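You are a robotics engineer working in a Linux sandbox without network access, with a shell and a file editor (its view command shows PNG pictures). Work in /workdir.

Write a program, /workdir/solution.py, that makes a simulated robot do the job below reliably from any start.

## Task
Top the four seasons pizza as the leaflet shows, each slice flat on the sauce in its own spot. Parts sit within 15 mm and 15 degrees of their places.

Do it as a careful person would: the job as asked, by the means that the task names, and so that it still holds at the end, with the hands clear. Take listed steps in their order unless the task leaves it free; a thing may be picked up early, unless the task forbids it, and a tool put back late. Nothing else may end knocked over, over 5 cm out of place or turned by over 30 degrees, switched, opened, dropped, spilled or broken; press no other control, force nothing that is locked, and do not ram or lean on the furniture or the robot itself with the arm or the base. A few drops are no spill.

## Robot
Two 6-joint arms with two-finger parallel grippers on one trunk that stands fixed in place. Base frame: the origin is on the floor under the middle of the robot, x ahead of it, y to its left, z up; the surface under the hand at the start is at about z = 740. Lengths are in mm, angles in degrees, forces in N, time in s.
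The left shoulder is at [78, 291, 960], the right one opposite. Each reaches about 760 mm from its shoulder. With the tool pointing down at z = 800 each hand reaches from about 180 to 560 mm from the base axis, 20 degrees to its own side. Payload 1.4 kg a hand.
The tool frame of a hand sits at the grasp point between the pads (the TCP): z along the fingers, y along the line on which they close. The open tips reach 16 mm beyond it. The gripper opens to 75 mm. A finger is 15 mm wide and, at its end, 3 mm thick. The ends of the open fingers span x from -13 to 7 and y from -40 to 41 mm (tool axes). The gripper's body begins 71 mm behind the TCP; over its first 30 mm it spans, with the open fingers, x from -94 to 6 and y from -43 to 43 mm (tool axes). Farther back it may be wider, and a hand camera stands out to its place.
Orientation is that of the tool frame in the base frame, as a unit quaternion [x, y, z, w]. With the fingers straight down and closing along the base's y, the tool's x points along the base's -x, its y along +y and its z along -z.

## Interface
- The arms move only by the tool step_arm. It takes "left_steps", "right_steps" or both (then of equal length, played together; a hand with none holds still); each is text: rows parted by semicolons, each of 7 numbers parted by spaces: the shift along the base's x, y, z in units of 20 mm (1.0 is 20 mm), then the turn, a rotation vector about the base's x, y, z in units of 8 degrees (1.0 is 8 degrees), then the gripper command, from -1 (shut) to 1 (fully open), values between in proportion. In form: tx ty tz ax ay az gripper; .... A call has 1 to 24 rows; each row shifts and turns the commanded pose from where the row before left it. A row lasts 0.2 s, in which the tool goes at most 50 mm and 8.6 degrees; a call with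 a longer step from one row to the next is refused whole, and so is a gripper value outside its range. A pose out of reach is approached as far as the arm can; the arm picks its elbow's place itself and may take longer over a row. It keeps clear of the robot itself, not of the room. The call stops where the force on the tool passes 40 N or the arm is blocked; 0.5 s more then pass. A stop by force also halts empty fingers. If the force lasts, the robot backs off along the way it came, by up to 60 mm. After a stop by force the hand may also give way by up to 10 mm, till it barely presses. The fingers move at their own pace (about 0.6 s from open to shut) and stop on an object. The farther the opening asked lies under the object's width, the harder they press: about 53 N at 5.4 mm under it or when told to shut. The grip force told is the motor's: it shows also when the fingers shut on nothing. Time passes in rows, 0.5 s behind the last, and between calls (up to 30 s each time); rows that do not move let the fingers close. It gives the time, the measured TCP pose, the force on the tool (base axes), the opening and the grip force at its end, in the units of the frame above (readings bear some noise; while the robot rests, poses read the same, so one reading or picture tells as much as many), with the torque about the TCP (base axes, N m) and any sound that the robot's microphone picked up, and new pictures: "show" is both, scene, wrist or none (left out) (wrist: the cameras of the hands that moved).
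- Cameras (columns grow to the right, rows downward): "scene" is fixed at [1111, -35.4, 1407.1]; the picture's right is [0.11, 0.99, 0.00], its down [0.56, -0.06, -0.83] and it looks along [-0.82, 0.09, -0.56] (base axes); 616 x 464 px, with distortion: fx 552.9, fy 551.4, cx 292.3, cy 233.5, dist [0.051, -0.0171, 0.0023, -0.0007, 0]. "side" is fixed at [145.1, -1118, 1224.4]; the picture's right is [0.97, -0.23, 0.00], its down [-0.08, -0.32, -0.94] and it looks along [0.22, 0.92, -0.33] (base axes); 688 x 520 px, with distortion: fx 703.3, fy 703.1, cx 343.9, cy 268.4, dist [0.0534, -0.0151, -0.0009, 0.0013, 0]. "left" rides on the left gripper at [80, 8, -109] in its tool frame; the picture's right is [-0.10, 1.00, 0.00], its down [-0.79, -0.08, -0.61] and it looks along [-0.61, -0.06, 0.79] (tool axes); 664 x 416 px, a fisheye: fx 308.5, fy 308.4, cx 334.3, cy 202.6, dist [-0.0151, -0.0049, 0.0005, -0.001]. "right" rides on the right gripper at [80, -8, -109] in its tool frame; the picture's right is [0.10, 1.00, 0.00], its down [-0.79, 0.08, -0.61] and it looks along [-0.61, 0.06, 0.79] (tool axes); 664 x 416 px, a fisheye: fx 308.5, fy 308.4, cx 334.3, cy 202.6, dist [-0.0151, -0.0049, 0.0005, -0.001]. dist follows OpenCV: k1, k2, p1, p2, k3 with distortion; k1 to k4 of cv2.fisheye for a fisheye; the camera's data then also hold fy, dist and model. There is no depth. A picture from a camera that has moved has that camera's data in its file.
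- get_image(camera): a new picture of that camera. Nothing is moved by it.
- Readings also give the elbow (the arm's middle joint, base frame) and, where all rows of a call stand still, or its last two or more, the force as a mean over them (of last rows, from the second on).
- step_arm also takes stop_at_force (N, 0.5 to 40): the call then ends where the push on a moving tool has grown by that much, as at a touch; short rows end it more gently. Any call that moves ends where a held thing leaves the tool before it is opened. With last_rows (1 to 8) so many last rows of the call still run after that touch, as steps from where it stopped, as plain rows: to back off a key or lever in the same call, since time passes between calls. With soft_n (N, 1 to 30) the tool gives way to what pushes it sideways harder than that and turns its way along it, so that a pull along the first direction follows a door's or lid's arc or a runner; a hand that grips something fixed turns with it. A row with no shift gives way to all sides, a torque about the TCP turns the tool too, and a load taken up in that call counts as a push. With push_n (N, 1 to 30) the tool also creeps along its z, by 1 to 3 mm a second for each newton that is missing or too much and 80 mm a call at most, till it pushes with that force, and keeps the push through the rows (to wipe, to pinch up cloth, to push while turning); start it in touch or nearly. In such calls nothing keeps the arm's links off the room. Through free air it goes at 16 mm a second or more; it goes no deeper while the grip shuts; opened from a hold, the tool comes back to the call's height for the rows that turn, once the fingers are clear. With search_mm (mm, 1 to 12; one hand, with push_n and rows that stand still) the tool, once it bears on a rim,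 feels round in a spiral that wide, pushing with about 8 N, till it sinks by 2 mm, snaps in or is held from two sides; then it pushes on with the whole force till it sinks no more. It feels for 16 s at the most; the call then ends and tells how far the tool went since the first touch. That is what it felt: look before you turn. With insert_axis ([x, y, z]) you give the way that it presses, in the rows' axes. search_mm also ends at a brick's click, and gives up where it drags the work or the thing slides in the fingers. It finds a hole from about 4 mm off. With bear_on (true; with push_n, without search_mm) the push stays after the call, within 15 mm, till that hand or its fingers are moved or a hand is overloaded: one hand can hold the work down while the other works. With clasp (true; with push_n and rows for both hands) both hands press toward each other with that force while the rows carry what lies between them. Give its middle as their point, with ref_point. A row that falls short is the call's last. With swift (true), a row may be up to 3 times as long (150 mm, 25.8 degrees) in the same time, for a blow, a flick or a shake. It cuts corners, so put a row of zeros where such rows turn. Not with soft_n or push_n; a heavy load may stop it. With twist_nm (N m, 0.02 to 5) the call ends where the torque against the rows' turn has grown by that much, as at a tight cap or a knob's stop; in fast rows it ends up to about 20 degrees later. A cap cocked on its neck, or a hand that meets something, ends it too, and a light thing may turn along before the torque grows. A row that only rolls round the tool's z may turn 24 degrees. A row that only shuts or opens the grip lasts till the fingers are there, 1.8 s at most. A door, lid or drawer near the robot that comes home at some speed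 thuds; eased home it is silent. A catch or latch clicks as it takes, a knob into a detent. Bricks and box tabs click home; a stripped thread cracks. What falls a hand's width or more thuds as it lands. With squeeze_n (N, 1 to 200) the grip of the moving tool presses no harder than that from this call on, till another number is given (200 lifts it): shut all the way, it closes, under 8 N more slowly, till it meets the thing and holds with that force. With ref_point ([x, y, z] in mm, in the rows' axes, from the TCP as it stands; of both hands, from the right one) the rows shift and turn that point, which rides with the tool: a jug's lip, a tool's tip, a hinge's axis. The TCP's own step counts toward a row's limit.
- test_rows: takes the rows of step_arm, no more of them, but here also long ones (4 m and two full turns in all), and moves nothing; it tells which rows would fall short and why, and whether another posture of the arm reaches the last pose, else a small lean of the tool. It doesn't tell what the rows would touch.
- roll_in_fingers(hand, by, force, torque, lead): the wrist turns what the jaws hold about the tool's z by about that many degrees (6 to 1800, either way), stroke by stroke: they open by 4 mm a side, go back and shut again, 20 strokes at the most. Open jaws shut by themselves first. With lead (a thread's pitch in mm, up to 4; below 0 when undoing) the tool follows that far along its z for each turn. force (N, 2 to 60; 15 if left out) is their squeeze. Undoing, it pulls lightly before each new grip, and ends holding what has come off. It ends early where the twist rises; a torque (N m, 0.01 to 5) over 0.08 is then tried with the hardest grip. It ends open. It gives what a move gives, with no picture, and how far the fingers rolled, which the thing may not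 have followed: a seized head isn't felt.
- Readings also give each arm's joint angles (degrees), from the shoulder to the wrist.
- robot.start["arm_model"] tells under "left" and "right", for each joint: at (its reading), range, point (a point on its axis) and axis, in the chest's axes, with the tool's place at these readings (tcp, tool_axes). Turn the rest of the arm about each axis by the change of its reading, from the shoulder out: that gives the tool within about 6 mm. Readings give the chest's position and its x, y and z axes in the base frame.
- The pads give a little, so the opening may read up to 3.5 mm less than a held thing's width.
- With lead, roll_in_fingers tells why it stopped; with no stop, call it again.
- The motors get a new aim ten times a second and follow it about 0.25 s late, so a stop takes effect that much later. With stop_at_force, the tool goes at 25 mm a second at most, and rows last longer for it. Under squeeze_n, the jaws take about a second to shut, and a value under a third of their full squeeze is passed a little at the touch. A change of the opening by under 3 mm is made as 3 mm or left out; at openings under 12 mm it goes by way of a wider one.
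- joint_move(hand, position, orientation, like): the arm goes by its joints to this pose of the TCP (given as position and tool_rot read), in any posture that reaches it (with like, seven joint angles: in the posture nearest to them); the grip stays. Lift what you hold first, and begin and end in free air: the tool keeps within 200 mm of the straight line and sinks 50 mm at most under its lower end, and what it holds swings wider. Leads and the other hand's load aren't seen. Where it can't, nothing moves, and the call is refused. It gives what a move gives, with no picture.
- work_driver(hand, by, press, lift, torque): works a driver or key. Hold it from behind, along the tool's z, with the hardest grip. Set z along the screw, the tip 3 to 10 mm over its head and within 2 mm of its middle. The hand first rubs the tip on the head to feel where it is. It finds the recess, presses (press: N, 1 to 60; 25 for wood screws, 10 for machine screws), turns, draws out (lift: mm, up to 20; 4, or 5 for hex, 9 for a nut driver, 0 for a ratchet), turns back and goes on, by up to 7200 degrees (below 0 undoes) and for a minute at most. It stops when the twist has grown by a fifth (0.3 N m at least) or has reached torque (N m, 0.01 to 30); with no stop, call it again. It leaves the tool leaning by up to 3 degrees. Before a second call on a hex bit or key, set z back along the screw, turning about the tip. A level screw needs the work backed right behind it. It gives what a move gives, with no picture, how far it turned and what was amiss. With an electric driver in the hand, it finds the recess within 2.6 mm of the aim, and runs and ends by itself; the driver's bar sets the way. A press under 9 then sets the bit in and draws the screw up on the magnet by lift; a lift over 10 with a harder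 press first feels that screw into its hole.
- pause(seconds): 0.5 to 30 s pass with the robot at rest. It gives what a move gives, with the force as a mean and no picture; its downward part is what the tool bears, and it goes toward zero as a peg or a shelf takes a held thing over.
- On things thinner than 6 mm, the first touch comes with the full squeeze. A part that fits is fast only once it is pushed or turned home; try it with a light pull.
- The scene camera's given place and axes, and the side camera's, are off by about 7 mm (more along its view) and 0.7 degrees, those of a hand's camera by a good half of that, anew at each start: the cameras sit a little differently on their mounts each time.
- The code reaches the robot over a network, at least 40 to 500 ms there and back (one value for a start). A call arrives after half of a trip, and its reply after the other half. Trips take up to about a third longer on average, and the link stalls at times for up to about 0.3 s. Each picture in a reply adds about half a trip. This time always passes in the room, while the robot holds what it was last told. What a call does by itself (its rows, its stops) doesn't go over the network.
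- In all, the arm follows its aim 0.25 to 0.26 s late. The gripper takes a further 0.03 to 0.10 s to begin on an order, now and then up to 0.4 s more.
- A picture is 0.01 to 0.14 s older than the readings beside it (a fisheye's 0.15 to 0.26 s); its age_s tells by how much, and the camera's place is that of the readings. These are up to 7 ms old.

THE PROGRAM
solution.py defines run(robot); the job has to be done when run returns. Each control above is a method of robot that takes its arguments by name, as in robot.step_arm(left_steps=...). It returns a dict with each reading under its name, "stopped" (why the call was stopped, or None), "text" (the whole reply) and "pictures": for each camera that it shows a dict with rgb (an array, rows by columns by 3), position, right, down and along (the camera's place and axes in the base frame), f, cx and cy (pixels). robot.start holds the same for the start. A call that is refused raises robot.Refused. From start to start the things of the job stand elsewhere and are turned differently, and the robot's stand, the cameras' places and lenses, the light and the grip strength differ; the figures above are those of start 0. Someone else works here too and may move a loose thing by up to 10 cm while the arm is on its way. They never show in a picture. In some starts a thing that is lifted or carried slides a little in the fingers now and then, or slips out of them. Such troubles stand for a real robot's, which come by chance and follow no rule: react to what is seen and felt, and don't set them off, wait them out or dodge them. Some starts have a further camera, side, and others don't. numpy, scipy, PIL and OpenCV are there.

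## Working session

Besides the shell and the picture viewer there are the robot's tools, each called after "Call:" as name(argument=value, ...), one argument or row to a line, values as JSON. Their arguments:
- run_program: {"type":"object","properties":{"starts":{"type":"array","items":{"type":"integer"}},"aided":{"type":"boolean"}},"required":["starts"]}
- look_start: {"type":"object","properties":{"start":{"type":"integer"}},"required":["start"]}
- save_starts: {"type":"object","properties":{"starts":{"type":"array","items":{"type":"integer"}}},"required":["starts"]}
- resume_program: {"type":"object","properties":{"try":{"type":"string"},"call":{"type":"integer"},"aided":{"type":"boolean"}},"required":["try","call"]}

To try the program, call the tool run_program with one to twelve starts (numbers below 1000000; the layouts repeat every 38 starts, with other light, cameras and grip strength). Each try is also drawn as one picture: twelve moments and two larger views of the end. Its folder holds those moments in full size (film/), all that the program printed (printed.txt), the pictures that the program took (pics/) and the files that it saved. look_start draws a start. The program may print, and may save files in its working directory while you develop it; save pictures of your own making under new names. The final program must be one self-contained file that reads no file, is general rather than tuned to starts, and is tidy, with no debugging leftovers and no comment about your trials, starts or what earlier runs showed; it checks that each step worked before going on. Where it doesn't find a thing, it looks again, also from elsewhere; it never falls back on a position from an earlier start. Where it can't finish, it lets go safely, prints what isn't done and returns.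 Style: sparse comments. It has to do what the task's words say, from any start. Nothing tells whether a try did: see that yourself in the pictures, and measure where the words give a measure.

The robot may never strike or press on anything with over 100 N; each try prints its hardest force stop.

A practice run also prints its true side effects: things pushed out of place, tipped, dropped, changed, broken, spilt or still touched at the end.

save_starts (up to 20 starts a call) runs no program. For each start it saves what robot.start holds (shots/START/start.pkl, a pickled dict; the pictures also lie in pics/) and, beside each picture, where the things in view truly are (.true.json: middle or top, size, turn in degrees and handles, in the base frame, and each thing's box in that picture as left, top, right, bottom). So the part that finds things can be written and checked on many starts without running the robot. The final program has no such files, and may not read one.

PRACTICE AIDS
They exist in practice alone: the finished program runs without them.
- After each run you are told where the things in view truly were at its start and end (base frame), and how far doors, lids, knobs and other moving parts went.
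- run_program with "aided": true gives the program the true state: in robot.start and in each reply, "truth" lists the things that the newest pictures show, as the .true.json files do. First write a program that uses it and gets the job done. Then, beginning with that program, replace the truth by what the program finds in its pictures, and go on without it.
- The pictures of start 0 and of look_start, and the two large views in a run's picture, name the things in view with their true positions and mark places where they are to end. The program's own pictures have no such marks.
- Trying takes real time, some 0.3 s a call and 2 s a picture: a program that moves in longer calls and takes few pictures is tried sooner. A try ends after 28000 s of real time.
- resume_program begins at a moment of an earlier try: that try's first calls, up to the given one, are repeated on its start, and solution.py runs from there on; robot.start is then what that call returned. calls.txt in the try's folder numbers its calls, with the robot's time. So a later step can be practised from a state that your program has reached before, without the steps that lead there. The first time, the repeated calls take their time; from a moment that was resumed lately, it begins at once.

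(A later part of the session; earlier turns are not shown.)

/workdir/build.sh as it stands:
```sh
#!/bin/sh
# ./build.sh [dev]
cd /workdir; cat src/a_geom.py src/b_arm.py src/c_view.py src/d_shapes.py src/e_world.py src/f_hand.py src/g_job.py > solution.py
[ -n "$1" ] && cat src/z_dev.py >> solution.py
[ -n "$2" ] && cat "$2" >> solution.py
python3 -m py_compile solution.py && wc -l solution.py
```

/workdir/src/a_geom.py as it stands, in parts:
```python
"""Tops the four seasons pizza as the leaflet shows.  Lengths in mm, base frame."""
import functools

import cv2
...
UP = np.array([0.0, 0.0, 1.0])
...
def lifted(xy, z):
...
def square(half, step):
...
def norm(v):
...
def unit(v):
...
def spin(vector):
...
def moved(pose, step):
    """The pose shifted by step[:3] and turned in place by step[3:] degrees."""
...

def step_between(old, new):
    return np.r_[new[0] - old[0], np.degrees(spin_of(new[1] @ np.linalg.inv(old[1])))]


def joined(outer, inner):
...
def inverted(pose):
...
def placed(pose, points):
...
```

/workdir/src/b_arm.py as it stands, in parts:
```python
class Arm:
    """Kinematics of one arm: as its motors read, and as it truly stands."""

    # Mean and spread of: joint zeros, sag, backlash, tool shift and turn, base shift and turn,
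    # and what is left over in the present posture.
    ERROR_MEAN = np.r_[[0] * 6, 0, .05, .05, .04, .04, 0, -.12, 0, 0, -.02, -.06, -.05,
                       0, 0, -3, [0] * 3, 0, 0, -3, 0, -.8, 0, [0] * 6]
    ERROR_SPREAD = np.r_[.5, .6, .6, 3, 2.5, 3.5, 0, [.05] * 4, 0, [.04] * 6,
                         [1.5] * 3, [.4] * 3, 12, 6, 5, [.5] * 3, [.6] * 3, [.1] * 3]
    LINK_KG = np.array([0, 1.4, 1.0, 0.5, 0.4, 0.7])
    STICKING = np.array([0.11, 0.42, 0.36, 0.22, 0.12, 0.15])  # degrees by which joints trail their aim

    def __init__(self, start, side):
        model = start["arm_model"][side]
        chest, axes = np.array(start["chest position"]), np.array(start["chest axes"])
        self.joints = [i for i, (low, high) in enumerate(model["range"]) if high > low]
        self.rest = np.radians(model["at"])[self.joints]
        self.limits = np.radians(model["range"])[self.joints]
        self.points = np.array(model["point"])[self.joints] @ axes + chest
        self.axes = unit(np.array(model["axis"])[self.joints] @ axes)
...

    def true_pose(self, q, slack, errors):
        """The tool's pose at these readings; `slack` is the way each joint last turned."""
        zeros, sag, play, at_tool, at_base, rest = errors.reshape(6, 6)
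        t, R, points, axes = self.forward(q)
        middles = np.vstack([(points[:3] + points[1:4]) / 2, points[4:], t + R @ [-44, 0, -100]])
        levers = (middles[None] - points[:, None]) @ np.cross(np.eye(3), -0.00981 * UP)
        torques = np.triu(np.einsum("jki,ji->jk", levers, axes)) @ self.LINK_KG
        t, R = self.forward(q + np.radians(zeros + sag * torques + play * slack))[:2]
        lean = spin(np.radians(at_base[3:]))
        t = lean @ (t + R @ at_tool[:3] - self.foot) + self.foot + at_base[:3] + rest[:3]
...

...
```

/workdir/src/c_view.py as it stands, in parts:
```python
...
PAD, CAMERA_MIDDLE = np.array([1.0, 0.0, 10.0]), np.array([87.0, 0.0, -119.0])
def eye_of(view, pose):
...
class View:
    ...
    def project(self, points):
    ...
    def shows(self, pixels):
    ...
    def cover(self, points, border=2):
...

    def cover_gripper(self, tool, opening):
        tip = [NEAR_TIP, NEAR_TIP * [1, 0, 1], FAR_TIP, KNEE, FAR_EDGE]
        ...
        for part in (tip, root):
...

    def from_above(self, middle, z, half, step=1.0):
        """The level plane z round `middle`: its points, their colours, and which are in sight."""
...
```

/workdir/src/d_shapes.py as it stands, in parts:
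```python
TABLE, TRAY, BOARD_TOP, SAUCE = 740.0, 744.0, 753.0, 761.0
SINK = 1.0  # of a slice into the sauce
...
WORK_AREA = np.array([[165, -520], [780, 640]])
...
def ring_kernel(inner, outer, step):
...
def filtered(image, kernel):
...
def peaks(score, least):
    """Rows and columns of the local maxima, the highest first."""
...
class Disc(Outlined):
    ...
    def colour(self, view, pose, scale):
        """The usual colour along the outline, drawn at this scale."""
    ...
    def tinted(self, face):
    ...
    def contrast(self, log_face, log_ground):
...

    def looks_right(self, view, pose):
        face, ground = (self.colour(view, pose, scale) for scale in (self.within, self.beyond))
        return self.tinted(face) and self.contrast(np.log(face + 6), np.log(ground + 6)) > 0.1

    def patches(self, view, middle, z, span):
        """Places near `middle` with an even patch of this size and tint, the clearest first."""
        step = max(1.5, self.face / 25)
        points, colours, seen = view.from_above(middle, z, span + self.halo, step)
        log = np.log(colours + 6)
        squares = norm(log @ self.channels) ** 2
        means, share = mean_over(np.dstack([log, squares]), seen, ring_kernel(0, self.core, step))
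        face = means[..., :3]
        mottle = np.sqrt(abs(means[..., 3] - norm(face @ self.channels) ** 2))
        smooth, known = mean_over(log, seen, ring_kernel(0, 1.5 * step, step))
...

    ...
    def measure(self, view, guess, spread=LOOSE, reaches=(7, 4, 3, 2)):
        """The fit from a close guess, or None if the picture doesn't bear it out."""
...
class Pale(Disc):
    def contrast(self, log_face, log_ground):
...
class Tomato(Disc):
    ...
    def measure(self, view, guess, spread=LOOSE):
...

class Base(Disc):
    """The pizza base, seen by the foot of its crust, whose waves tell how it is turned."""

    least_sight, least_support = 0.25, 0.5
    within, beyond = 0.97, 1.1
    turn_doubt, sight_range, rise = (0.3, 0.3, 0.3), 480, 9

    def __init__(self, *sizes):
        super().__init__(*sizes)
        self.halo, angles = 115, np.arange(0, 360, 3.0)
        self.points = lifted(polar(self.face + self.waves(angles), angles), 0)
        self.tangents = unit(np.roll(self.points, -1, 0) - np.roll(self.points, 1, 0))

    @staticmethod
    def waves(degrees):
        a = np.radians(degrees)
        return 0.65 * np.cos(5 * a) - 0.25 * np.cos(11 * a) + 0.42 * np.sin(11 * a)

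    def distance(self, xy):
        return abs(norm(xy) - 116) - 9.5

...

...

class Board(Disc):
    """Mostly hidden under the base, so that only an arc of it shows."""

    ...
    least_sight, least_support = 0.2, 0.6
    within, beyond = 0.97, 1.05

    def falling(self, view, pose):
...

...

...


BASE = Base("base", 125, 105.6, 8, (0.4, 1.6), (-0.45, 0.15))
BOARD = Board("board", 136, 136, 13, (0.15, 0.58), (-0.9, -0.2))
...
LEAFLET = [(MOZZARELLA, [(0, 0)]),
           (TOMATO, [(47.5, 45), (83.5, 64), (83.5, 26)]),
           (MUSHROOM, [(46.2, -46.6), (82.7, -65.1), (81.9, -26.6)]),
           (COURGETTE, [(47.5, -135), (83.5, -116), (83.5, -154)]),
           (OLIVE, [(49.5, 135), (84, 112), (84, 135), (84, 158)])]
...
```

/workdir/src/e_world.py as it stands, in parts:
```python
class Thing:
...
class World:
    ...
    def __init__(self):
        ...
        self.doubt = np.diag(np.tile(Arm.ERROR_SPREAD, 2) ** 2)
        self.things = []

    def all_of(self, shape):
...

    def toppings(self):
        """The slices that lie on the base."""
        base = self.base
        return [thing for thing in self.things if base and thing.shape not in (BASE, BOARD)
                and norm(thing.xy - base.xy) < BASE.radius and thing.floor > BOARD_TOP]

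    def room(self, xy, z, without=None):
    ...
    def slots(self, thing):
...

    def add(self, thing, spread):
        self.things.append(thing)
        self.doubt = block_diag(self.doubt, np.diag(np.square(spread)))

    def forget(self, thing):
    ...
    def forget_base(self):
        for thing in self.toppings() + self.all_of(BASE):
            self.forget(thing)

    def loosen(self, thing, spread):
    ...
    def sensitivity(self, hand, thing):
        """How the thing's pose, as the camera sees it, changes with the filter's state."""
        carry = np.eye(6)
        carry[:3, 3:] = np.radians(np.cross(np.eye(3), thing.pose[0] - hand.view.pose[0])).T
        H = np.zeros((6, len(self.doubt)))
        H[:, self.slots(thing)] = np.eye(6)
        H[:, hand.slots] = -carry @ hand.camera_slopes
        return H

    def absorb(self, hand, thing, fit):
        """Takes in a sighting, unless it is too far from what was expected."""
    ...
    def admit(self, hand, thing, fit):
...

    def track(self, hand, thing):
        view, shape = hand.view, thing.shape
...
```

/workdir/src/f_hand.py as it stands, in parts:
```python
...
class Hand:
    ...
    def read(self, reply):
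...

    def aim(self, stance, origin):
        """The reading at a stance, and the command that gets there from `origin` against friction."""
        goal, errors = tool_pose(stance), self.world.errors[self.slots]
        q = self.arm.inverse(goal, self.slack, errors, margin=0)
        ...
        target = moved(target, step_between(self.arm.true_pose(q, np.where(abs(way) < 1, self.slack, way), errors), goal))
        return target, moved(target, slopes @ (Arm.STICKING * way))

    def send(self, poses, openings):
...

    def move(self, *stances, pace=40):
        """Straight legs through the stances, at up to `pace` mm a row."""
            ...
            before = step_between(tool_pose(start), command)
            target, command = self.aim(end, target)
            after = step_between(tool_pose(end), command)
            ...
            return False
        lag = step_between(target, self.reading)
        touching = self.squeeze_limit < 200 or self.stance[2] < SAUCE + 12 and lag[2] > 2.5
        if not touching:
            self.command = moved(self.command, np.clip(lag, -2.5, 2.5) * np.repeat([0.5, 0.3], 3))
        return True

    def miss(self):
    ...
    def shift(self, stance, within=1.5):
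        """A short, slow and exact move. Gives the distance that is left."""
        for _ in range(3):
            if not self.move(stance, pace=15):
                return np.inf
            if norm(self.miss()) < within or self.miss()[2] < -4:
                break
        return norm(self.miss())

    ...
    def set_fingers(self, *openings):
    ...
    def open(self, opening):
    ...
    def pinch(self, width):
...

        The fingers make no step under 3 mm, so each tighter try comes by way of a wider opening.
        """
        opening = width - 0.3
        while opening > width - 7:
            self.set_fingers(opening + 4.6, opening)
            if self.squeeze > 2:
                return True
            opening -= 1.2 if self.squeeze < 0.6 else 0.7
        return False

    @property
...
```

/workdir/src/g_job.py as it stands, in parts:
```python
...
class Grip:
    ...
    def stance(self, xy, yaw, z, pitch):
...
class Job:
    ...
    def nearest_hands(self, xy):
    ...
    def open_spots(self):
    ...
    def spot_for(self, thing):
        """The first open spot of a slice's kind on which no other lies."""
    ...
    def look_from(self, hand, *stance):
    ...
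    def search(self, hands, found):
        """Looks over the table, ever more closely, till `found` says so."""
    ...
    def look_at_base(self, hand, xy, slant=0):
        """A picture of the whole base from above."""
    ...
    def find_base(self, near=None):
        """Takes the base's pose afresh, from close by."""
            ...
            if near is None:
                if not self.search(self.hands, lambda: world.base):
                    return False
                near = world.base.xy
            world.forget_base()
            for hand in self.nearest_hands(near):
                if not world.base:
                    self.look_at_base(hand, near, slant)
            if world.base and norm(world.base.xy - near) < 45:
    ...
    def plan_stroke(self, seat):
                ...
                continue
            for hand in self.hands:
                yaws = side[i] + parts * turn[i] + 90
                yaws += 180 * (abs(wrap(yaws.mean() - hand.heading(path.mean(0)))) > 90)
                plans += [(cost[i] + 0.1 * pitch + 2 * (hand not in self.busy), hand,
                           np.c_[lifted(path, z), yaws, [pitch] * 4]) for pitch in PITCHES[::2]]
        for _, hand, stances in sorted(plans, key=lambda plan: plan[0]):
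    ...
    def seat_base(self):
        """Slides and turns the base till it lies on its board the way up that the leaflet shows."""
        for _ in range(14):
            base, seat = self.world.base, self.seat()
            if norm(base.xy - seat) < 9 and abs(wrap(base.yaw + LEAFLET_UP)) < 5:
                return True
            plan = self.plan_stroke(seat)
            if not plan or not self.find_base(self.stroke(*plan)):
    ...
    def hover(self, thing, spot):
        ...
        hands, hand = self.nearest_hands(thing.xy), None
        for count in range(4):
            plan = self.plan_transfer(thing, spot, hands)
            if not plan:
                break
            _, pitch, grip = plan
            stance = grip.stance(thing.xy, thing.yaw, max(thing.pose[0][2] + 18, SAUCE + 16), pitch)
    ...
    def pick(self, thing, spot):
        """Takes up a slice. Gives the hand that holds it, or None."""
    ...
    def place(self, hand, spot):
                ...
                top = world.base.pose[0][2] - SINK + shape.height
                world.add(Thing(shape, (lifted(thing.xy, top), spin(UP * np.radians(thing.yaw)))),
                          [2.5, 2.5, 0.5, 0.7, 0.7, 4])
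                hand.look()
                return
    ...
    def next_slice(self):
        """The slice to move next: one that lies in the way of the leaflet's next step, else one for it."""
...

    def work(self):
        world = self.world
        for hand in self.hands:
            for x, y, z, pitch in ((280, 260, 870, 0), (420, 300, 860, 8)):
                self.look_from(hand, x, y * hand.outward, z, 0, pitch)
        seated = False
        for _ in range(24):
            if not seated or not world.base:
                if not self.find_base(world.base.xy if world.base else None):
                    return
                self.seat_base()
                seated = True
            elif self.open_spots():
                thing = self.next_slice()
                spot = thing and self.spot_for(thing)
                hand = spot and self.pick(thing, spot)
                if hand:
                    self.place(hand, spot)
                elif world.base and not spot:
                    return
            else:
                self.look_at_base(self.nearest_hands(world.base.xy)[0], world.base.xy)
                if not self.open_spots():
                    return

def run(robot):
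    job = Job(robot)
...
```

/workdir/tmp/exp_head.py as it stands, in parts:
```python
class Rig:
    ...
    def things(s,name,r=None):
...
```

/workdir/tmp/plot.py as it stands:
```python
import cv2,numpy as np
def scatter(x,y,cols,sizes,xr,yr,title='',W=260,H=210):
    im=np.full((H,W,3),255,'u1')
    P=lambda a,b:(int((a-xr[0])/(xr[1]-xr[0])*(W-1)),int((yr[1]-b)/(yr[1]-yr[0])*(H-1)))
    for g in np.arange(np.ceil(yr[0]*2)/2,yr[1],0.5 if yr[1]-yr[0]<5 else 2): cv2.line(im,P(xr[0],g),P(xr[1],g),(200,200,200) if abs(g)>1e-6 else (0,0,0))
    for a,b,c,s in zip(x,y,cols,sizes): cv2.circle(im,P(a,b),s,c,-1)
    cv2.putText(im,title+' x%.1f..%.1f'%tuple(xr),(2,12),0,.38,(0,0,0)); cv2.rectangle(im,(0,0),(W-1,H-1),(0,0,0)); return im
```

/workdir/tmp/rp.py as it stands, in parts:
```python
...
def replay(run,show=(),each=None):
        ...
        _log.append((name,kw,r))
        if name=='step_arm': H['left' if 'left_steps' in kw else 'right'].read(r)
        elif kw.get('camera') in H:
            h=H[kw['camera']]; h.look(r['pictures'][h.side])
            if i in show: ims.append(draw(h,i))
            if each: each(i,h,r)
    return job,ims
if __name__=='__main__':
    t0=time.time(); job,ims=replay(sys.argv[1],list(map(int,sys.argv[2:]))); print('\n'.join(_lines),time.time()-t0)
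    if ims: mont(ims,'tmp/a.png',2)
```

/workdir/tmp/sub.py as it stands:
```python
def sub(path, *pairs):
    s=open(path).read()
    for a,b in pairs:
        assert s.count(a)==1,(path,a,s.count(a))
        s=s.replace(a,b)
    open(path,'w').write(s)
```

```bash
cd /workdir; python3 - <<'E'
import sys; sys.path.insert(0,'tmp')
from sub import sub
sub('src/b_arm.py',
('''    STICKING = np.array([0.11, 0.42, 0.36, 0.22, 0.12, 0.15])  # degrees by which joints trail their aim
''',''),
('''    def true_pose(''','''    @staticmethod
    def sticking(q):
        """Degrees by which friction makes the joints trail their aim."""
        return np.array([0.17, 0.24 + 0.27 * q[1], 0.26, 0.22, 0.18, 0.2])

    def true_pose('''))
sub('src/f_hand.py',
('''    def aim(self, stance, origin):
        """The reading at a stance, and the command that gets there from `origin` against friction."""
''','''    def aim(self, stance, origin, again):
        """The reading at a stance, and the command that gets there from `origin` against friction."""
'''),
('''        return target, moved(target, slopes @ (Arm.STICKING * way))
''','''        lead = self.arm.sticking(q)
        if again:
            lead = np.clip(np.sign(way) * np.linalg.solve(slopes, step_between(origin, self.command)), lead, lead + 0.3)
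        return target, moved(target, slopes @ (lead * way))
'''),
('def move(self, *stances, pace=40):','def move(self, *stances, pace=40, again=False):'),
('self.aim(end, target)','self.aim(end, target, again)'),
('''        lag = step_between(target, self.reading)
        touching = self.squeeze_limit < 200 or self.stance[2] < SAUCE + 12 and lag[2] > 2.5
        if not touching:
            self.command = moved(self.command, np.clip(lag, -2.5, 2.5) * np.repeat([0.5, 0.3], 3))
''','''        if self.stance[2] > SAUCE + 12:  # in free air, a miss tells of an error in the command as known here
            self.command = moved(self.command, 0.15 * np.clip(step_between(target, self.reading), -4, 4))
'''),
('''        for _ in range(3):
            if not self.move(stance, pace=15):
                return np.inf
            if norm(self.miss()) < within or self.miss()[2] < -4:
''','''        for count in range(4):
            if not self.move(stance, pace=15, again=count > 0):
                return np.inf
            if norm(self.miss()) < within + 0.4 * count or self.miss()[2] < -6:
'''),
('''        The fingers make no step under 3 mm, so each tighter try comes by way of a wider opening.
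        """
        opening = width - 0.3
        while opening > width - 7:
            self.set_fingers(opening + 4.6, opening)
            if self.squeeze > 2:
                return True
            opening -= 1.2 if self.squeeze < 0.6 else 0.7
        return False
''','''        The fingers make no small steps, so each tighter try comes by way of a wider opening.
        """
        opening = width - 1
        self.set_fingers(opening)
        while self.squeeze < 1.7 and opening > width - 6:
            opening -= min((3.1 - self.squeeze) / 1.7, 1.5)
            self.set_fingers(opening + 8.5, opening)
        return self.squeeze >= 1.7
'''))
sub('src/d_shapes.py',
('''    def looks_right(self, view, pose):
        face, ground = (self.colour(view, pose, scale) for scale in (self.within, self.beyond))
        return self.tinted(face) and self.contrast(np.log(face + 6), np.log(ground + 6)) > 0.1
''','''    def stands_out(self, view, pose):
        face, ground = (self.colour(view, pose, scale) for scale in (self.within, self.beyond))
        return self.tinted(face) * self.contrast(np.log(face + 6), np.log(ground + 6))

    def looks_right(self, view, pose):
        return self.stands_out(view, pose) > 0.1
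'''),
('''class Base(Disc):
''','''class Wide(Disc):
    """A disc that others hide in part, found by the tint of a band inside its outline."""

    def patches(self, view, middle, z, span):
        points, colours, seen = view.from_above(middle, z, span + self.face + 15, 3.0)
        own = np.where(self.tinted(colours), 1.0, -self.against) * seen
        inner = filtered(own, ring_kernel(self.face - self.band, self.face, 3.0))
        outer = filtered(own, ring_kernel(self.face + 1, self.face + 15, 3.0))
        score = (inner - np.maximum(outer, -inner)) * (norm(points - middle) < span) * (inner > 0)
        return points[peaks(score, 0.02)][:2]


class Base(Wide):
'''),
('''    within, beyond = 0.97, 1.1
''','''    within, beyond, band, against = 0.97, 1.1, 30, 0.5
'''),
('''        self.halo, angles = 115, np.arange(0, 360, 3.0)
''','''        angles = np.arange(0, 360, 3.0)
'''),
('class Board(Disc):','class Board(Wide):'),
('''    within, beyond = 0.97, 1.05
''','''    within, beyond, band, against = 0.97, 1.05, 15, 1.0
'''),
('''    def patches(self, view, middle, z, span):
        points, colours, seen = view.from_above(middle, z, span + self.face + 15, 3.0)
        wood = np.where(self.tinted(colours), 1.0, -1.0) * seen
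        inner = filtered(wood, ring_kernel(self.face - 15, self.face, 3.0))
        outer = filtered(wood, ring_kernel(self.face + 1, self.face + 15, 3.0))
        score = (inner - np.maximum(outer, -inner)) * (norm(points - middle) < span) * (inner > 0)
        return points.reshape(-1, 2)[[score.argmax()]]

''',''))
sub('src/a_geom.py',
('''def step_between(''','''def carry(lever):
    """Takes a body's small shift and turn to those of a point `lever` away on it."""
    matrix = np.eye(6)
    matrix[:3, 3:] = np.radians(np.cross(np.eye(3), lever)).T
    return matrix


def step_between('''))
sub('src/c_view.py',
('''    def cover_gripper(''','''    @contextlib.contextmanager
    def without(self, hulls):
        free = self.free.copy()
        for hull in hulls:
            self.cover(hull)
        yield
        self.free = free

    def cover_gripper('''))
sub('src/a_geom.py',('import functools\n','import contextlib\nimport functools\n'))
s=open('src/e_world.py').read()
a=s.index('    def track(self, hand, thing):')
s=s[:a]+'''    def doubt_about(self, hand, thing):
        H = self.sensitivity(hand, thing)[:3]
        return np.sqrt(np.trace(H @ self.doubt @ H.T))

    def sighting(self, hand, thing):
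        """How much of a thing is in this picture, and its fit there if one is found."""
        view, shape = hand.view, thing.shape
        outline = placed(thing.pose, shape.outline(eye_of(view, thing.pose))[0])
        sight = view.shows(view.project(outline)).mean()
        if sight < shape.least_sight or norm(thing.pose[0] - view.pose[0]) > shape.sight_range:
            return 0, None
        doubt = self.doubt_about(hand, thing)
        fit = shape.measure(view, thing.pose) if doubt < 6 else None
        if not fit and (doubt < 10 or isinstance(shape, Wide)):  # else a slice may be mistaken for its neighbour
            span = 12 + 3 * doubt if isinstance(shape, Wide) else 24
            fit = next(shape.search(view, thing.xy, thing.pose[0][2], span, 2), None)
            fit = fit and (shape.measure(view, (fit.pose[0], thing.pose[1])) or fit)
        return sight, fit

    def track_base(self, hand):
        base = self.base
        with hand.view.without(thing.hull() for thing in self.toppings()):
            sight, fit = self.sighting(hand, base)
            overhead = sight > 0.3 and norm(hand.view.pose[0][:2] - base.xy) < 190
            if fit and self.absorb(hand, base, fit) or not overhead:
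                return
            if fit and norm(step_between(base.pose, fit.pose)) < 6:
                for thing in self.toppings() + [base]:
                    self.loosen(thing, [3, 3, 0.3, 0.3, 0.3, 2])
                if self.absorb(hand, base, fit):
                    return
            base.misses += 1
            if fit or base.misses > 1 or not BASE.looks_right(hand.view, base.pose):
                self.forget_base()

    def track(self, hand, thing):
        """Follows a slice. Only a clear, close look may tell that it has gone or lies otherwise."""
        sight, fit = self.sighting(hand, thing)
        distance = norm(thing.pose[0] - hand.view.pose[0])
        if fit and self.absorb(hand, thing, fit) or sight < 0.8 or distance > 320:
            return
        if not fit:
            thing.misses += distance < 230
            gone = self.doubt_about(hand, thing) < 5 and thing.shape.stands_out(hand.view, thing.pose) < 0.04
            if gone or thing.misses > bool(thing.sightings):
                self.forget(thing)
        elif distance < 230:
            self.loosen(thing, [6, 6, 0, 0, 0, 10])
            if not self.absorb(hand, thing, fit):
                self.forget(thing)
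                self.admit(hand, thing, fit)

    def discover(self, hand, shape, count):
        """Looks over the whole picture for things of a kind, till `count` of them are known."""
        view, base = hand.view, self.base
        ahead = view.pose[0][:2] + 160 * unit(view.pose[1][:2, 2])
        areas = [(ahead, TRAY + shape.height, 380)]
        if shape is BASE:
            areas = [(ahead, SAUCE, 300)]
        elif shape is BOARD:
            areas = [(base.xy, BOARD_TOP, 170)]
        elif base:
            areas.append((base.xy, SAUCE + shape.height, BASE.radius))
        for middle, z, span in areas:
            if len(self.all_of(shape)) >= count:
                return
            for fit in shape.search(view, middle, z, span, count + 6):
                place = fit.pose[0]
                taken = any(norm(np.cross(thing.pose[0] - view.pose[0], unit(place - view.pose[0])))
                            < 1.2 * shape.face + 2 * self.doubt_about(hand, thing) for thing in self.all_of(shape))
                on_table = (WORK_AREA[0] < place[:2]).all() and (place[:2] < WORK_AREA[1]).all()
                plain = (fit.sight > shape.least_sight + 0.2 and fit.support > shape.least_support + 0.15
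                         and norm(place - view.pose[0]) < shape.sight_range)
                if on_table and plain and not taken and len(self.all_of(shape)) < count:
                    self.admit(hand, Thing(shape, fit.pose), fit)

    def observe(self, hand):
        for thing in self.things:
            self.loosen(thing, [0.1, 0.1, 0.03, 0.02, 0.02, 0.05])
        view = hand.view
        if self.base:
            self.track_base(hand)
        if not self.base:
            self.discover(hand, BASE, 1)
            self.restore_toppings()
        for thing in sorted(self.slices(), key=lambda thing: norm(thing.pose[0] - view.pose[0])):
            self.track(hand, thing)
        if not self.base:
            return
        for shape, places in LEAFLET:
            self.discover(hand, shape, len(places) - (hand.held is not None and hand.held.shape is shape))
        with view.without([self.base.hull()]):
            for board in self.all_of(BOARD):
                fit = self.sighting(hand, board)[1]
                if fit and not self.absorb(hand, board, fit) and fit.sight > board.shape.least_sight + 0.2:
                    self.forget(board)
            self.discover(hand, BOARD, 1)
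'''
open('src/e_world.py','w').write(s)
sub('src/e_world.py',
('''        self.things = []
''','''        self.things, self.laid = [], []
'''),
('''    def toppings(self):
        """The slices that lie on the base."""
        base = self.base
        return [thing for thing in self.things if base and thing.shape not in (BASE, BOARD)
                and norm(thing.xy - base.xy) < BASE.radius and thing.floor > BOARD_TOP]
''','''    def slices(self):
        return [thing for thing in self.things if not isinstance(thing.shape, Wide)]

    def toppings(self):
        """The slices that lie on the base."""
        return [thing for thing in self.slices()
                if self.base and norm(thing.xy - self.base.xy) < BASE.radius and thing.floor > BOARD_TOP]
'''),
('''    def add(self, thing, spread):
        self.things.append(thing)
        self.doubt = block_diag(self.doubt, np.diag(np.square(spread)))
''','''    def add(self, thing, spread, carrier=None):
        grown = np.eye(len(self.doubt) + 6, len(self.doubt))
        if carrier:
            grown[-6:, self.slots(carrier)] = carry(thing.pose[0] - carrier.pose[0])
        self.doubt = grown @ self.doubt @ grown.T
        self.things.append(thing)
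        self.loosen(thing, spread)

    def lay(self, shape, pose):
        self.add(Thing(shape, pose), [2.5, 2.5, 0.5, 0.7, 0.7, 4], self.base)
'''),
('''        for thing in self.toppings() + self.all_of(BASE):
            self.forget(thing)
''','''        """Drops the base, keeping in mind how the toppings lie on it."""
        if self.base:
            self.laid = [(thing.shape, joined(inverted(self.base.pose), thing.pose)) for thing in self.toppings()]
            for thing in self.toppings() + [self.base]:
                self.forget(thing)

    def restore_toppings(self):
        if self.base:
            for thing in self.slices():
                if norm(thing.xy - self.base.xy) < BASE.radius + 10:
                    self.forget(thing)
            for shape, pose in self.laid:
                self.lay(shape, joined(self.base.pose, pose))
'''),
('''        carry = np.eye(6)
        carry[:3, 3:] = np.radians(np.cross(np.eye(3), thing.pose[0] - hand.view.pose[0])).T
''',''),
('-carry @ hand.camera_slopes','-carry(thing.pose[0] - hand.view.pose[0]) @ hand.camera_slopes'))
sub('src/g_job.py',
('''                world.add(Thing(shape, (lifted(thing.xy, top), spin(UP * np.radians(thing.yaw)))),
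                          [2.5, 2.5, 0.5, 0.7, 0.7, 4])
''','''                world.lay(shape, (lifted(thing.xy, top), spin(UP * np.radians(thing.yaw))))
'''),
('''        for hand in self.hands:
            for x, y, z, pitch in ((280, 260, 870, 0), (420, 300, 860, 8)):
                self.look_from(hand, x, y * hand.outward, z, 0, pitch)
        seated = False
''','''        if not self.search(self.hands, lambda: world.base):
            return
        for hand in self.hands[::-1]:
            for slant in (-25, 15):
                self.look_at_base(hand, world.base.xy, slant * hand.outward)
        seated = False
'''))
E
./build.sh dev; cat tmp/t6.py; python3 tmp/rp.py 015_start4 | cut -c1-200 | head -40
```

```text
1641 solution.py
import sys,pickle,time; sys.path.insert(0,'tmp')
from sheet import load,truth
exec(''.join(open(f'src/{f}.py').read() for f in('a_geom','b_arm','c_view','d_shapes','e_world','f_hand')))
np.set_printoptions(linewidth=200,suppress=True,precision=1)
class Rb: pass
for n in map(int,sys.argv[1:]):
    r=Rb(); r.start=load(n); T=truth(n); w=World(); H=[Hand(r,s,w) for s in('left','right')]; t0=time.time()
    for h in H: h.look(r.start['pictures'][h.side])
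    out=[]
    for t in w.things:
        c=[x for x in T if t.shape.name in x['name'] and not(t.shape is BOARD and 'pizza' not in x['name'])]
        if not c: out.append(t.shape.name[:3]+'?'); continue
        x=min(c,key=lambda x:norm(t.xy-x['centre'][:2])); d=norm(t.xy-x['centre'][:2])
        out.append(t.shape.name[:3]+('%.0f'%d if d<30 else '!!%s'%t.pose[0])+('/%.0f'%wrap(t.yaw-x['yaw']) if t.shape is BASE else ''))
    print(n,'%.1fs'%(time.time()-t0),*out)
4 3s look () -> None L  +0
6 7s look () -> None L bas(-4,6,-3,2) tom(-11,3,2) mus(-6,2,0,2) boa +0
9 12s look () -> None R cou(-5,1,0) oli(-2,1,-0) oli(-3,2,-0) +0
11 15s look () -> None R cou(-5,1,0) cou(-4,-1,-0) oli(-2,2,0) +0
14 21s look () -> None L bas(-6,4,-3,0) boa +0
16 26s look () -> None L bas(-6,3,-3,-0) +0
23 40s forget_base () -> None  +0
23 40s look () -> None L boa(-5,3,-0) bas(-5,3,0,-0) mus(-3,2,-0,-0) mus(-2,1,0,-1) +0
25 44s look () -> None L bas(-5,3,-0,1) mus(-5,3,0,-0) mus(-5,3,0,-0) +0
32 59s forget_base () -> None  +0
32 59s look () -> None L boa(-5,3,-0) mus(-5,3,0,-0) bas(-5,3,0,-0) oli(-5,2,0) +0
34 63s look () -> None L mus(-5,3,0,0) bas(-5,3,0,0) oli(-5,4,0) +0
43 78s look () -> None L mus(-5,3,0,0) mus(-5,3,0,0) boa(-29,3,-0) +0
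45 83s look () -> None L mus(-5,3,0,0) tom(-6,3,1) +0
52 96s forget_base () -> None  +0
52 96s look () -> None L mus(-5,3,0,0) mus(-5,2,0,0) bas(-5,3,1,0) +0
54 99s look () -> None L bas(-5,3,0,0) +0
61 110s forget_base () -> None  +0
61 110s look () -> None L mus(-5,3,0,0) mus(-5,3,0,0) bas(-4,3,1,0) +0
64 116s look () -> None R cou(-3,4,0) oli(-3,4,0) oli(-3,4,0) cou(-4,3,0) cou(-4,3,-0) oli(-3,4,0) oli(-5,2,0) bas(-5,1,0,0) +0
66 119s look () -> None R cou(-4,3,-0) cou(-4,3,0) oli(-3,4,0) oli(-4,3,0) bas(-4,2,0,0) moz(-4,4,0) +0
68 122s look () -> None R cou(-3,2,0) oli(-4,3,-0) moz(-3,3,0) +0
71 125s look () -> None R cou(-3,2,-0) bas(-4,2,0,0) moz(-3,3,-0) +0
73 128s look () -> None R cou(-3,3,-0) oli(-4,3,-0) bas(-4,2,1,0) moz(-4,3,0) +0
76 134s look () -> None L tom(-6,1,1) mus(-5,1,0,0) mus(-6,1,1,1) mus(-6,1,1,0) bas(-4,2,0,0) +0
78 137s look () -> None L oli(-3,3,0) oli(-4,3,0) oli(-4,4,0) mus(-6,2,1,1) mus(-6,2,1,0) bas(-4,2,0,0) +0
81 144s look () -> None R cou(-3,3,-0) oli(-4,3,-0) bas(-4,2,0,0) moz(-3,3,-0) +0
84 149s look () -> None L tom(-5,2,1) mus(-5,1,0,0) mus(-5,2,1,1) mus(-5,2,1,-0) bas(-4,2,0,0) +0
86 152s look () -> None L oli(-3,3,0) oli(-4,3,0) oli(-4,3,0) mus(-5,2,1,1) mus(-6,2,1,-0) bas(-4,2,0,0) +0
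89 159s look () -> None R cou(-2,3,-0) oli(-4,3,-0) bas(-4,2,0,0) moz(-3,3,-0) +0
92 165s look () -> None L tom(-5,2,1) mus(-5,1,0,0) mus(-6,2,1,0) mus(-5,2,1,-0) bas(-4,2,0,0) +0
94 168s look () -> None L oli(-3,3,0) oli(-4,3,0) oli(-4,3,0) mus(-6,2,1,0) mus(-6,2,1,-0) bas(-4,2,0,0) +0
97 174s look () -> None R cou(-2,2,-0) oli-miss bas(-4,2,0,0) moz(-3,3,0) +0
100 180s look () -> None L tom(-5,2,0) mus(-5,1,0,0) mus(-6,2,1,0) mus(-6,2,1,0) oli-miss bas(-4,2,0,0) +0
102 183s look () -> None L oli(-3,3,0) oli(-4,3,0) oli(-4,3,0) mus(-6,2,1,1) mus(-6,2,1,-0) oli-miss bas(-4,2,0,0) +0
105 190s look () -> None R cou(-2,2,-0) oli(-4,3,-0) bas(-4,2,0,0) moz(-3,3,0) +0
108 196s look () -> None L tom(-5,3,0) mus(-6,1,0,0) mus(-6,2,1,0) mus(-6,2,1,-0) bas(-4,2,0,0) +0
110 198s look () -> None L oli(-3,3,0) oli(-4,3,1) oli(-4,3,0) mus(-6,2,1,0) mus(-6,2,1,-0) bas(-4,2,0,0) +0
113 205s look () -> None R cou(-2,2,-1) oli(-4,3,-0) bas(-4,2,0,0) moz(-3,3,0) +0
116 211s look () -> None L tom(-5,3,0) mus(-6,1,0,0) mus(-6,2,1,0) mus(-6,2,1,-0) bas(-4,2,0,0) +0
```

```bash
cd /workdir && python3 - <<'E'
import sys; sys.path.insert(0,'tmp')
from sub import sub
s=open('src/g_job.py').read()
a=s.index('    def work(self):'); b=s.index('def run(robot):')
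s=s[:a]+'''    def work(self):
        world = self.world
        for _ in range(26):
            if not world.base:
                if not self.find_base():
                    return
                self.look_at_base(next(hand for hand in self.hands if hand not in self.busy), world.base.xy)
                self.seat_base()
            elif self.open_spots():
                thing = self.next_slice()
                spot = thing and self.spot_for(thing)
                hand = spot and self.pick(thing, spot)
                if hand:
                    self.place(hand, spot)
                elif world.base and not spot:
                    return
            else:
                self.look_at_base(self.nearest_hands(world.base.xy)[0], world.base.xy)
                if not self.open_spots():
                    return


'''+s[b:]
open('src/g_job.py','w').write(s)
sub('src/g_job.py',
('''        for _ in range(14):
            base, seat = self.world.base, self.seat()
''','''        for _ in range(14):
            if not self.world.base:
                return False
            base, seat = self.world.base, self.seat()
'''))
sub('tmp/rp.py',
('''        if name=='step_arm': H['left' if 'left_steps' in kw else 'right'].read(r)
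''','''        if name=='step_arm':
            h=H['left' if 'left_steps' in kw else 'right']; h.read(r); w=job.world
            pad=placed(h.pose(),PAD)
            if h.squeeze>1.6 and not h.held:
                c=[t for t in w.slices() if norm(t.pose[0]-pad)<20]
                if c: h.held=c[0]; h.hold=joined(inverted(h.pose()),c[0].pose); w.forget(c[0])
                elif h.width<22 and w.base: w.forget_base()
            elif h.held and h.squeeze<.4:
                t=h.held; h.held=None; t.pose=joined(h.pose(),h.hold)
                if w.base and norm(t.xy-w.base.xy)<110: w.lay(t.shape,(lifted(t.xy,w.base.pose[0][2]-SINK+t.shape.height),spin(UP*np.radians(t.yaw))))
'''))
E
./build.sh dev; python3 tmp/rp.py 015_start4 | cut -c1-200 | head -22;  python3 tmp/rp.py 015_start0 | cut -c1-250 | sed -n '1,70p'
```

```text
1637 solution.py
4 3s look () -> None L  +0
6 7s look () -> None L bas(-4,6,-3,2) tom(-11,3,2) mus(-6,2,0,2) boa +0
9 12s look () -> None R cou(-5,1,0) oli(-2,1,-0) oli(-3,2,-0) +0
11 15s look () -> None R cou(-5,1,0) cou(-4,-1,-0) oli(-2,2,0) +0
14 21s look () -> None L bas(-6,4,-3,0) boa +0
16 26s look () -> None L bas(-6,3,-3,-0) +0
18 31s forget_base () -> None  +0
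23 40s look () -> None L boa(-5,3,-0) bas(-5,3,0,-0) mus(-3,2,-0,-0) mus(-2,1,0,-1) +0
25 44s look () -> None L bas(-5,3,-0,1) mus(-5,3,0,-0) mus(-5,3,0,-0) +0
27 50s forget_base () -> None  +0
32 59s look () -> None L boa(-5,3,-0) mus(-5,3,0,-0) bas(-5,3,0,-0) oli(-5,2,0) +0
34 63s look () -> None L mus(-5,3,0,0) bas(-5,3,0,0) oli(-5,4,0) +0
38 70s forget_base () -> None  +0
43 78s look () -> None L boa(-5,3,-0) mus(-5,3,0,0) mus(-5,3,0,0) bas(-5,3,0,0) +0
45 83s look () -> None L mus(-5,2,0,0) bas(-5,2,0,0) tom(-5,3,1) +0
47 88s forget_base () -> None  +0
52 96s look () -> None L boa(-5,2,-0) mus(-5,2,0,0) mus(-5,2,0,0) bas(-5,2,0,0) +0
54 99s look () -> None L bas(-5,3,0,0) +0
56 104s forget_base () -> None  +0
61 110s look () -> None L boa(-5,2,-0) mus(-5,3,0,0) mus(-5,2,0,0) bas(-4,3,0,0) +0
64 116s look () -> None R boa cou(-3,4,0) oli(-2,4,-0) oli(-3,4,0) cou(-4,4,0) cou(-4,4,-0) oli(-2,4,0) bas(-6,-0,0,0) +0
66 119s look () -> None R boa cou(-4,3,0) cou(-4,3,-0) oli(-3,4,0) oli(-4,3,0) bas(-4,1,0,0) moz(-4,3,-0) +0
4 4s look () -> None L bas(-2,-4,0,-2) tom(12,2,2) tom(14,-1,-1) mus(8,-7,-0,-4) mus(9,-4,0,-4) mus(8,-1,0,-2) +0
6 8s look () -> None L bas(6,-3,0,-0) tom(9,-3,-0) mus(8,-4,-0,-1) mus(9,-3,0,-2) tom(10,-3,-2) boa +0
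9 14s look () -> None R bas(7,-6,0,-1) cou(2,-3,0) cou(2,-4,-0) cou(2,-6,-0) oli(4,-3,0) oli(3,-5,-0) oli(4,-3,0) oli(4,-5,-0) +0
11 16s look () -> None R bas(7,-6,-0,-1) boa cou(4,-5,-0) cou(4,-6,0) oli(5,-6,-0) oli(6,-4,-0) oli(5,-5,0) +0
13 19s look () -> None R bas(7,-6,-0,-1) mus(10,-6,-0,-1) boa(8,-6,0) +0
16 26s look () -> None L bas(8,-6,0,-1) tom(11,-5,0) mus(10,-7,-0,-1) mus(10,-6,-0,-2) mus(10,-6,-0,-1) tom(10,-6,0) boa(8,-6,0) +0
18 31s forget_base () -> None  +0
23 40s look () -> None L mus(10,-6,0,-1) boa(7,-6,-0) oli(5,-4,0) oli(6,-4,0) oli(5,-5,0) bas(8,-5,-0,-1) +0
25 44s look () -> None L bas(8,-6,-0,-1) +0
27 49s forget_base () -> None  +0
32 57s look () -> None L mus(11,-6,0,-1) oli(5,-4,0) oli(6,-4,0) oli(5,-6,0) bas(8,-5,0,-1) +0
34 60s look () -> None L tom(11,-5,0) mus(11,-6,0,-1) mus(11,-5,0,-1) tom(11,-6,1) bas(8,-5,-0,-1) +0
36 65s forget_base () -> None  +0
41 71s look () -> None L mus(11,-6,0,-1) boa(8,-6,-0) oli(5,-4,0) oli(6,-4,0) oli(6,-6,0) bas(8,-6,0,-0) +0
44 76s look () -> None R boa cou(5,-5,-0) cou(5,-7,0) oli(5,-6,-0) oli(6,-5,0) oli(5,-6,0) bas(8,-6,0,-0) +0
46 78s look () -> None R boa cou(5,-7,0) moz(7,-6,0) +0
48 81s look () -> None R boa cou(4,-7,0) bas(8,-7,-0,-0) moz(5,-6,1) +0
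54 90s look () -> None R mus(11,-6,0,-1) mus(11,-6,0,-1) bas(8,-7,-0,-0) Hmoz(8,-5,0) +0
60 97s look () -> None R tom(11,-5,1) mus(11,-6,0,-1) mus(10,-6,0,-2) bas(8,-7,-0,-0) moz(9,-7,0) +0
63 103s look () -> None L tom(11,-6,1) mus(10,-6,-0,-1) tom(10,-6,1) +0
69 113s look () -> None L mus(10,-6,0,-1) bas(8,-6,-0,-0) moz(9,-7,0) Htom(9,-6,0) +0
74 118s look () -> None L mus(10,-6,0,-1) bas(8,-6,-0,-0) moz(9,-6,0) tom(9,-6,-0) +0
76 122s look () -> None L tom(11,-5,1) tom(11,-6,1) mus(10,-6,0,-1) mus(11,-6,0,-1) +0
82 131s look () -> None L mus(10,-6,0,-1) mus(11,-6,0,-2) mus(10,-6,0,-2) bas(8,-6,-0,-0) tom(8,-6,0) Htom(9,-6,-0) +0
87 137s look () -> None L mus(11,-6,0,-2) mus(10,-6,0,-2) bas(8,-6,-0,-0) tom(8,-6,0) tom(9,-7,-0) +0
89 140s look () -> None L tom(11,-5,1) mus(10,-6,0,-2) +0
91 143s look () -> None L tom(11,-5,1) +0
98 160s look () -> None L mus(10,-6,0,-1) bas(8,-6,-0,-0) tom(9,-6,0) tom(10,-7,-0) Htom(10,-6,-0) +0
104 167s look () -> None L mus(10,-6,0,-1) bas(8,-6,-0,-0) tom(9,-6,0) tom(10,-7,-0) tom(9,-7,-0) +0
106 170s look () -> None L mus(10,-6,0,-1) mus(11,-6,0,-1) boa +0
112 180s look () -> None L oli(5,-4,0) oli(6,-5,0) oli(5,-5,0) bas(8,-6,-0,-0) moz(9,-6,1) tom(9,-6,0) tom(9,-7,0) tom(9,-7,0) Hmus(10,-9,-2,-2) +0
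118 186s look () -> None L cou(4,-4,1) oli(5,-4,0) oli(6,-5,0) oli(5,-5,-0) bas(8,-6,-0,-1) moz(8,-6,1) tom(8,-6,0) tom(9,-8,0) mus(9,-7,-0,-1) +0
120 190s look () -> None L mus(11,-6,0,-1) mus(10,-6,1,-1) boa +0
125 198s look () -> None L cou(5,-4,1) oli(5,-4,0) oli(5,-6,-0) oli(6,-5,0) oli(5,-5,-0) bas(8,-6,0,-1) tom(9,-7,0) mus(9,-7,-0,-1) mus-miss +0
131 205s look () -> None L cou(5,-4,0) cou(4,-5,0) oli(5,-4,-0) oli(5,-6,-0) oli(6,-4,-0) oli(5,-5,-0) bas(8,-6,0,-1) tom(9,-8,0) mus(9,-7,-0,-1) mus(8,-7,-0,-1) +0
133 209s look () -> None L mus(10,-6,1,-1) +0
140 220s look () -> None L oli(5,-4,-0) oli(5,-6,-0) oli(6,-5,-0) oli(6,-5,-0) bas(8,-6,0,-1) tom(8,-6,1) tom(9,-7,0) mus(9,-7,0,-1) mus(8,-7,0,-1) mus-miss +0
147 227s look () -> None L cou(4,-6,0) oli(6,-4,-0) oli(5,-6,-0) oli(6,-5,-0) oli(6,-5,-0) bas(10,-7,-0,-1) moz(10,-8,1) tom(10,-9,0) mus(9,-9,0,-1) mus(8,-9,0,-1) mus(9,-9,0,-1) +0
150 233s look () -> None R cou(4,-6,0) cou(4,-7,0) oli(6,-6,-0) oli(6,-5,-0) oli(6,-5,-0) mus(9,-8,0,-0) mus(9,-8,1,-0) +0
153 239s look () -> None L boa bas(9,-7,-0,-0) moz(10,-8,1) tom(9,-8,1) tom(10,-9,0) tom(9,-9,1) mus(9,-8,0,-1) mus(8,-8,0,-1) mus(8,-8,1,-1) +0
155 242s look () -> None L boa tom(10,-9,0) tom(9,-8,1) +0
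157 245s look () -> None L boa bas(8,-7,-0,-0) +0
160 250s look () -> None R cou(4,-6,0) cou(4,-7,0) oli(6,-6,-0) oli(6,-5,-0) bas(9,-7,-0,0) moz(9,-8,1) mus(8,-8,1,-0) mus(7,-8,1,-1) mus(8,-8,1,-1) +0
162 252s look () -> None R boa cou(4,-7,0) +0
164 255s look () -> None R cou(5,-4,0) cou(5,-6,0) cou(5,-7,0) oli(6,-4,-0) oli(6,-6,-0) oli(6,-5,-0) oli(6,-5,-0) bas(8,-7,-0,0) moz(9,-7,1) +0
167 260s look () -> None L  +0
169 263s look () -> None L boa +0
171 266s look () -> None L oli(6,-6,-0) oli(6,-5,-0) bas(8,-7,-0,0) moz(9,-6,1) tom(8,-7,1) tom(9,-8,1) tom(8,-8,1) mus(8,-7,1,-0) mus(7,-7,1,-1) mus(8,-7,1,-1) +0
173 269s look () -> None L boa(8,-5,-1) oli(6,-4,-0) oli(6,-5,-0) bas(8,-6,-0,-0) moz(9,-6,1) +0
176 274s look () -> None R cou(5,-5,0) cou(5,-6,0) oli(6,-4,-0) oli(6,-6,-0) oli(6,-5,-0) oli(6,-5,-0) +0
178 277s look () -> None R cou(5,-6,0) cou(5,-7,0) oli(6,-6,-0) +0
180 280s look () -> None R boa cou(5,-6,0) cou(5,-7,0) oli(6,-6,-0) bas(8,-6,-0,-0) moz(9,-6,1) tom(8,-6,1) tom(9,-7,1) tom(8,-7,1) mus(8,-7,1,-0) mus(7,-6,1,-1) mus(8,-7,1,-1) +0
182 283s look () -> None R boa(8,-6,-1) bas(8,-6,-0,-0) moz(8,-6,1) tom(8,-6,1) tom(9,-7,1) tom(8,-7,1) mus(8,-7,1,-0) mus(7,-6,1,-1) +0
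184 287s look () -> None R bas(8,-6,-0,-0) tom(8,-6,1) tom(9,-7,1) tom(8,-7,1) +0
187 290s look () -> None R bas(8,-7,-0,-0) tom(8,-6,1) tom(9,-7,1) tom(8,-7,1) +0
190 297s look () -> None L boa bas(8,-6,-0,-0) moz(8,-6,1) tom(8,-6,1) tom(9,-7,1) mus(8,-7,1,-0) mus(7,-7,1,-1) mus(8,-7,1,-1) +0
192 300s look () -> None L boa tom(9,-7,1) tom(8,-7,1) +0
194 302s look () -> None L boa bas(8,-7,0,-0) +0
197 307s look () -> None R boa cou(5,-5,0) cou(5,-7,0) oli(6,-6,-0) oli(6,-5,-0) bas(8,-7,0,-0) moz(8,-6,1) mus(8,-7,1,-0) mus(7,-6,1,-1) mus(8,-7,1,-1) +0
199 310s look () -> None R boa cou(5,-7,0) +0
201 312s look () -> None R cou(5,-5,0) cou(5,-6,0) cou(5,-7,0) oli(6,-4,0) oli(6,-6,-0) oli(6,-5,-0) oli(6,-5,-0) bas(8,-7,0,-0) moz(8,-6,1) +0
204 317s look () -> None L  +0
206 319s look () -> None L boa +0
208 323s look () -> None L oli(6,-6,-0) oli(6,-5,-0) bas(8,-6,0,-0) moz(8,-6,1) tom(8,-6,1) tom(9,-7,1) tom(8,-7,1) mus(8,-7,1,-0) mus(7,-6,1,-1) mus(8,-7,1,-1) +0
210 325s look () -> None L boa(7,-6,-1) oli(6,-4,0) oli(6,-5,-0) bas(8,-6,0,-0) moz(8,-6,1) +0
213 330s look () -> None R cou(5,-4,0) cou(5,-6,0) oli(6,-4,0) oli(6,-6,-0) oli(6,-5,-0) oli(6,-5,-0) +0
215 332s look () -> None R cou(5,-5,0) cou(5,-6,0) oli(6,-6,-0) +0
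217 335s look () -> None R boa cou(5,-5,0) cou(5,-6,0) oli(5,-5,-0) bas(8,-6,0,-0) moz(8,-6,1) tom(8,-6,1) tom(9,-7,1) tom(8,-7,1) mus(8,-7,1,-0) mus(7,-6,1,-0) mus(8,-7,1,-1) +0
219 337s look () -> None R boa cou(5,-4,0) cou(5,-5,0) cou(5,-6,0) oli(6,-4,0) oli(5,-5,-0) oli(6,-5,-0) oli(6,-5,-0) +0
222 342s look () -> None L  +0
```

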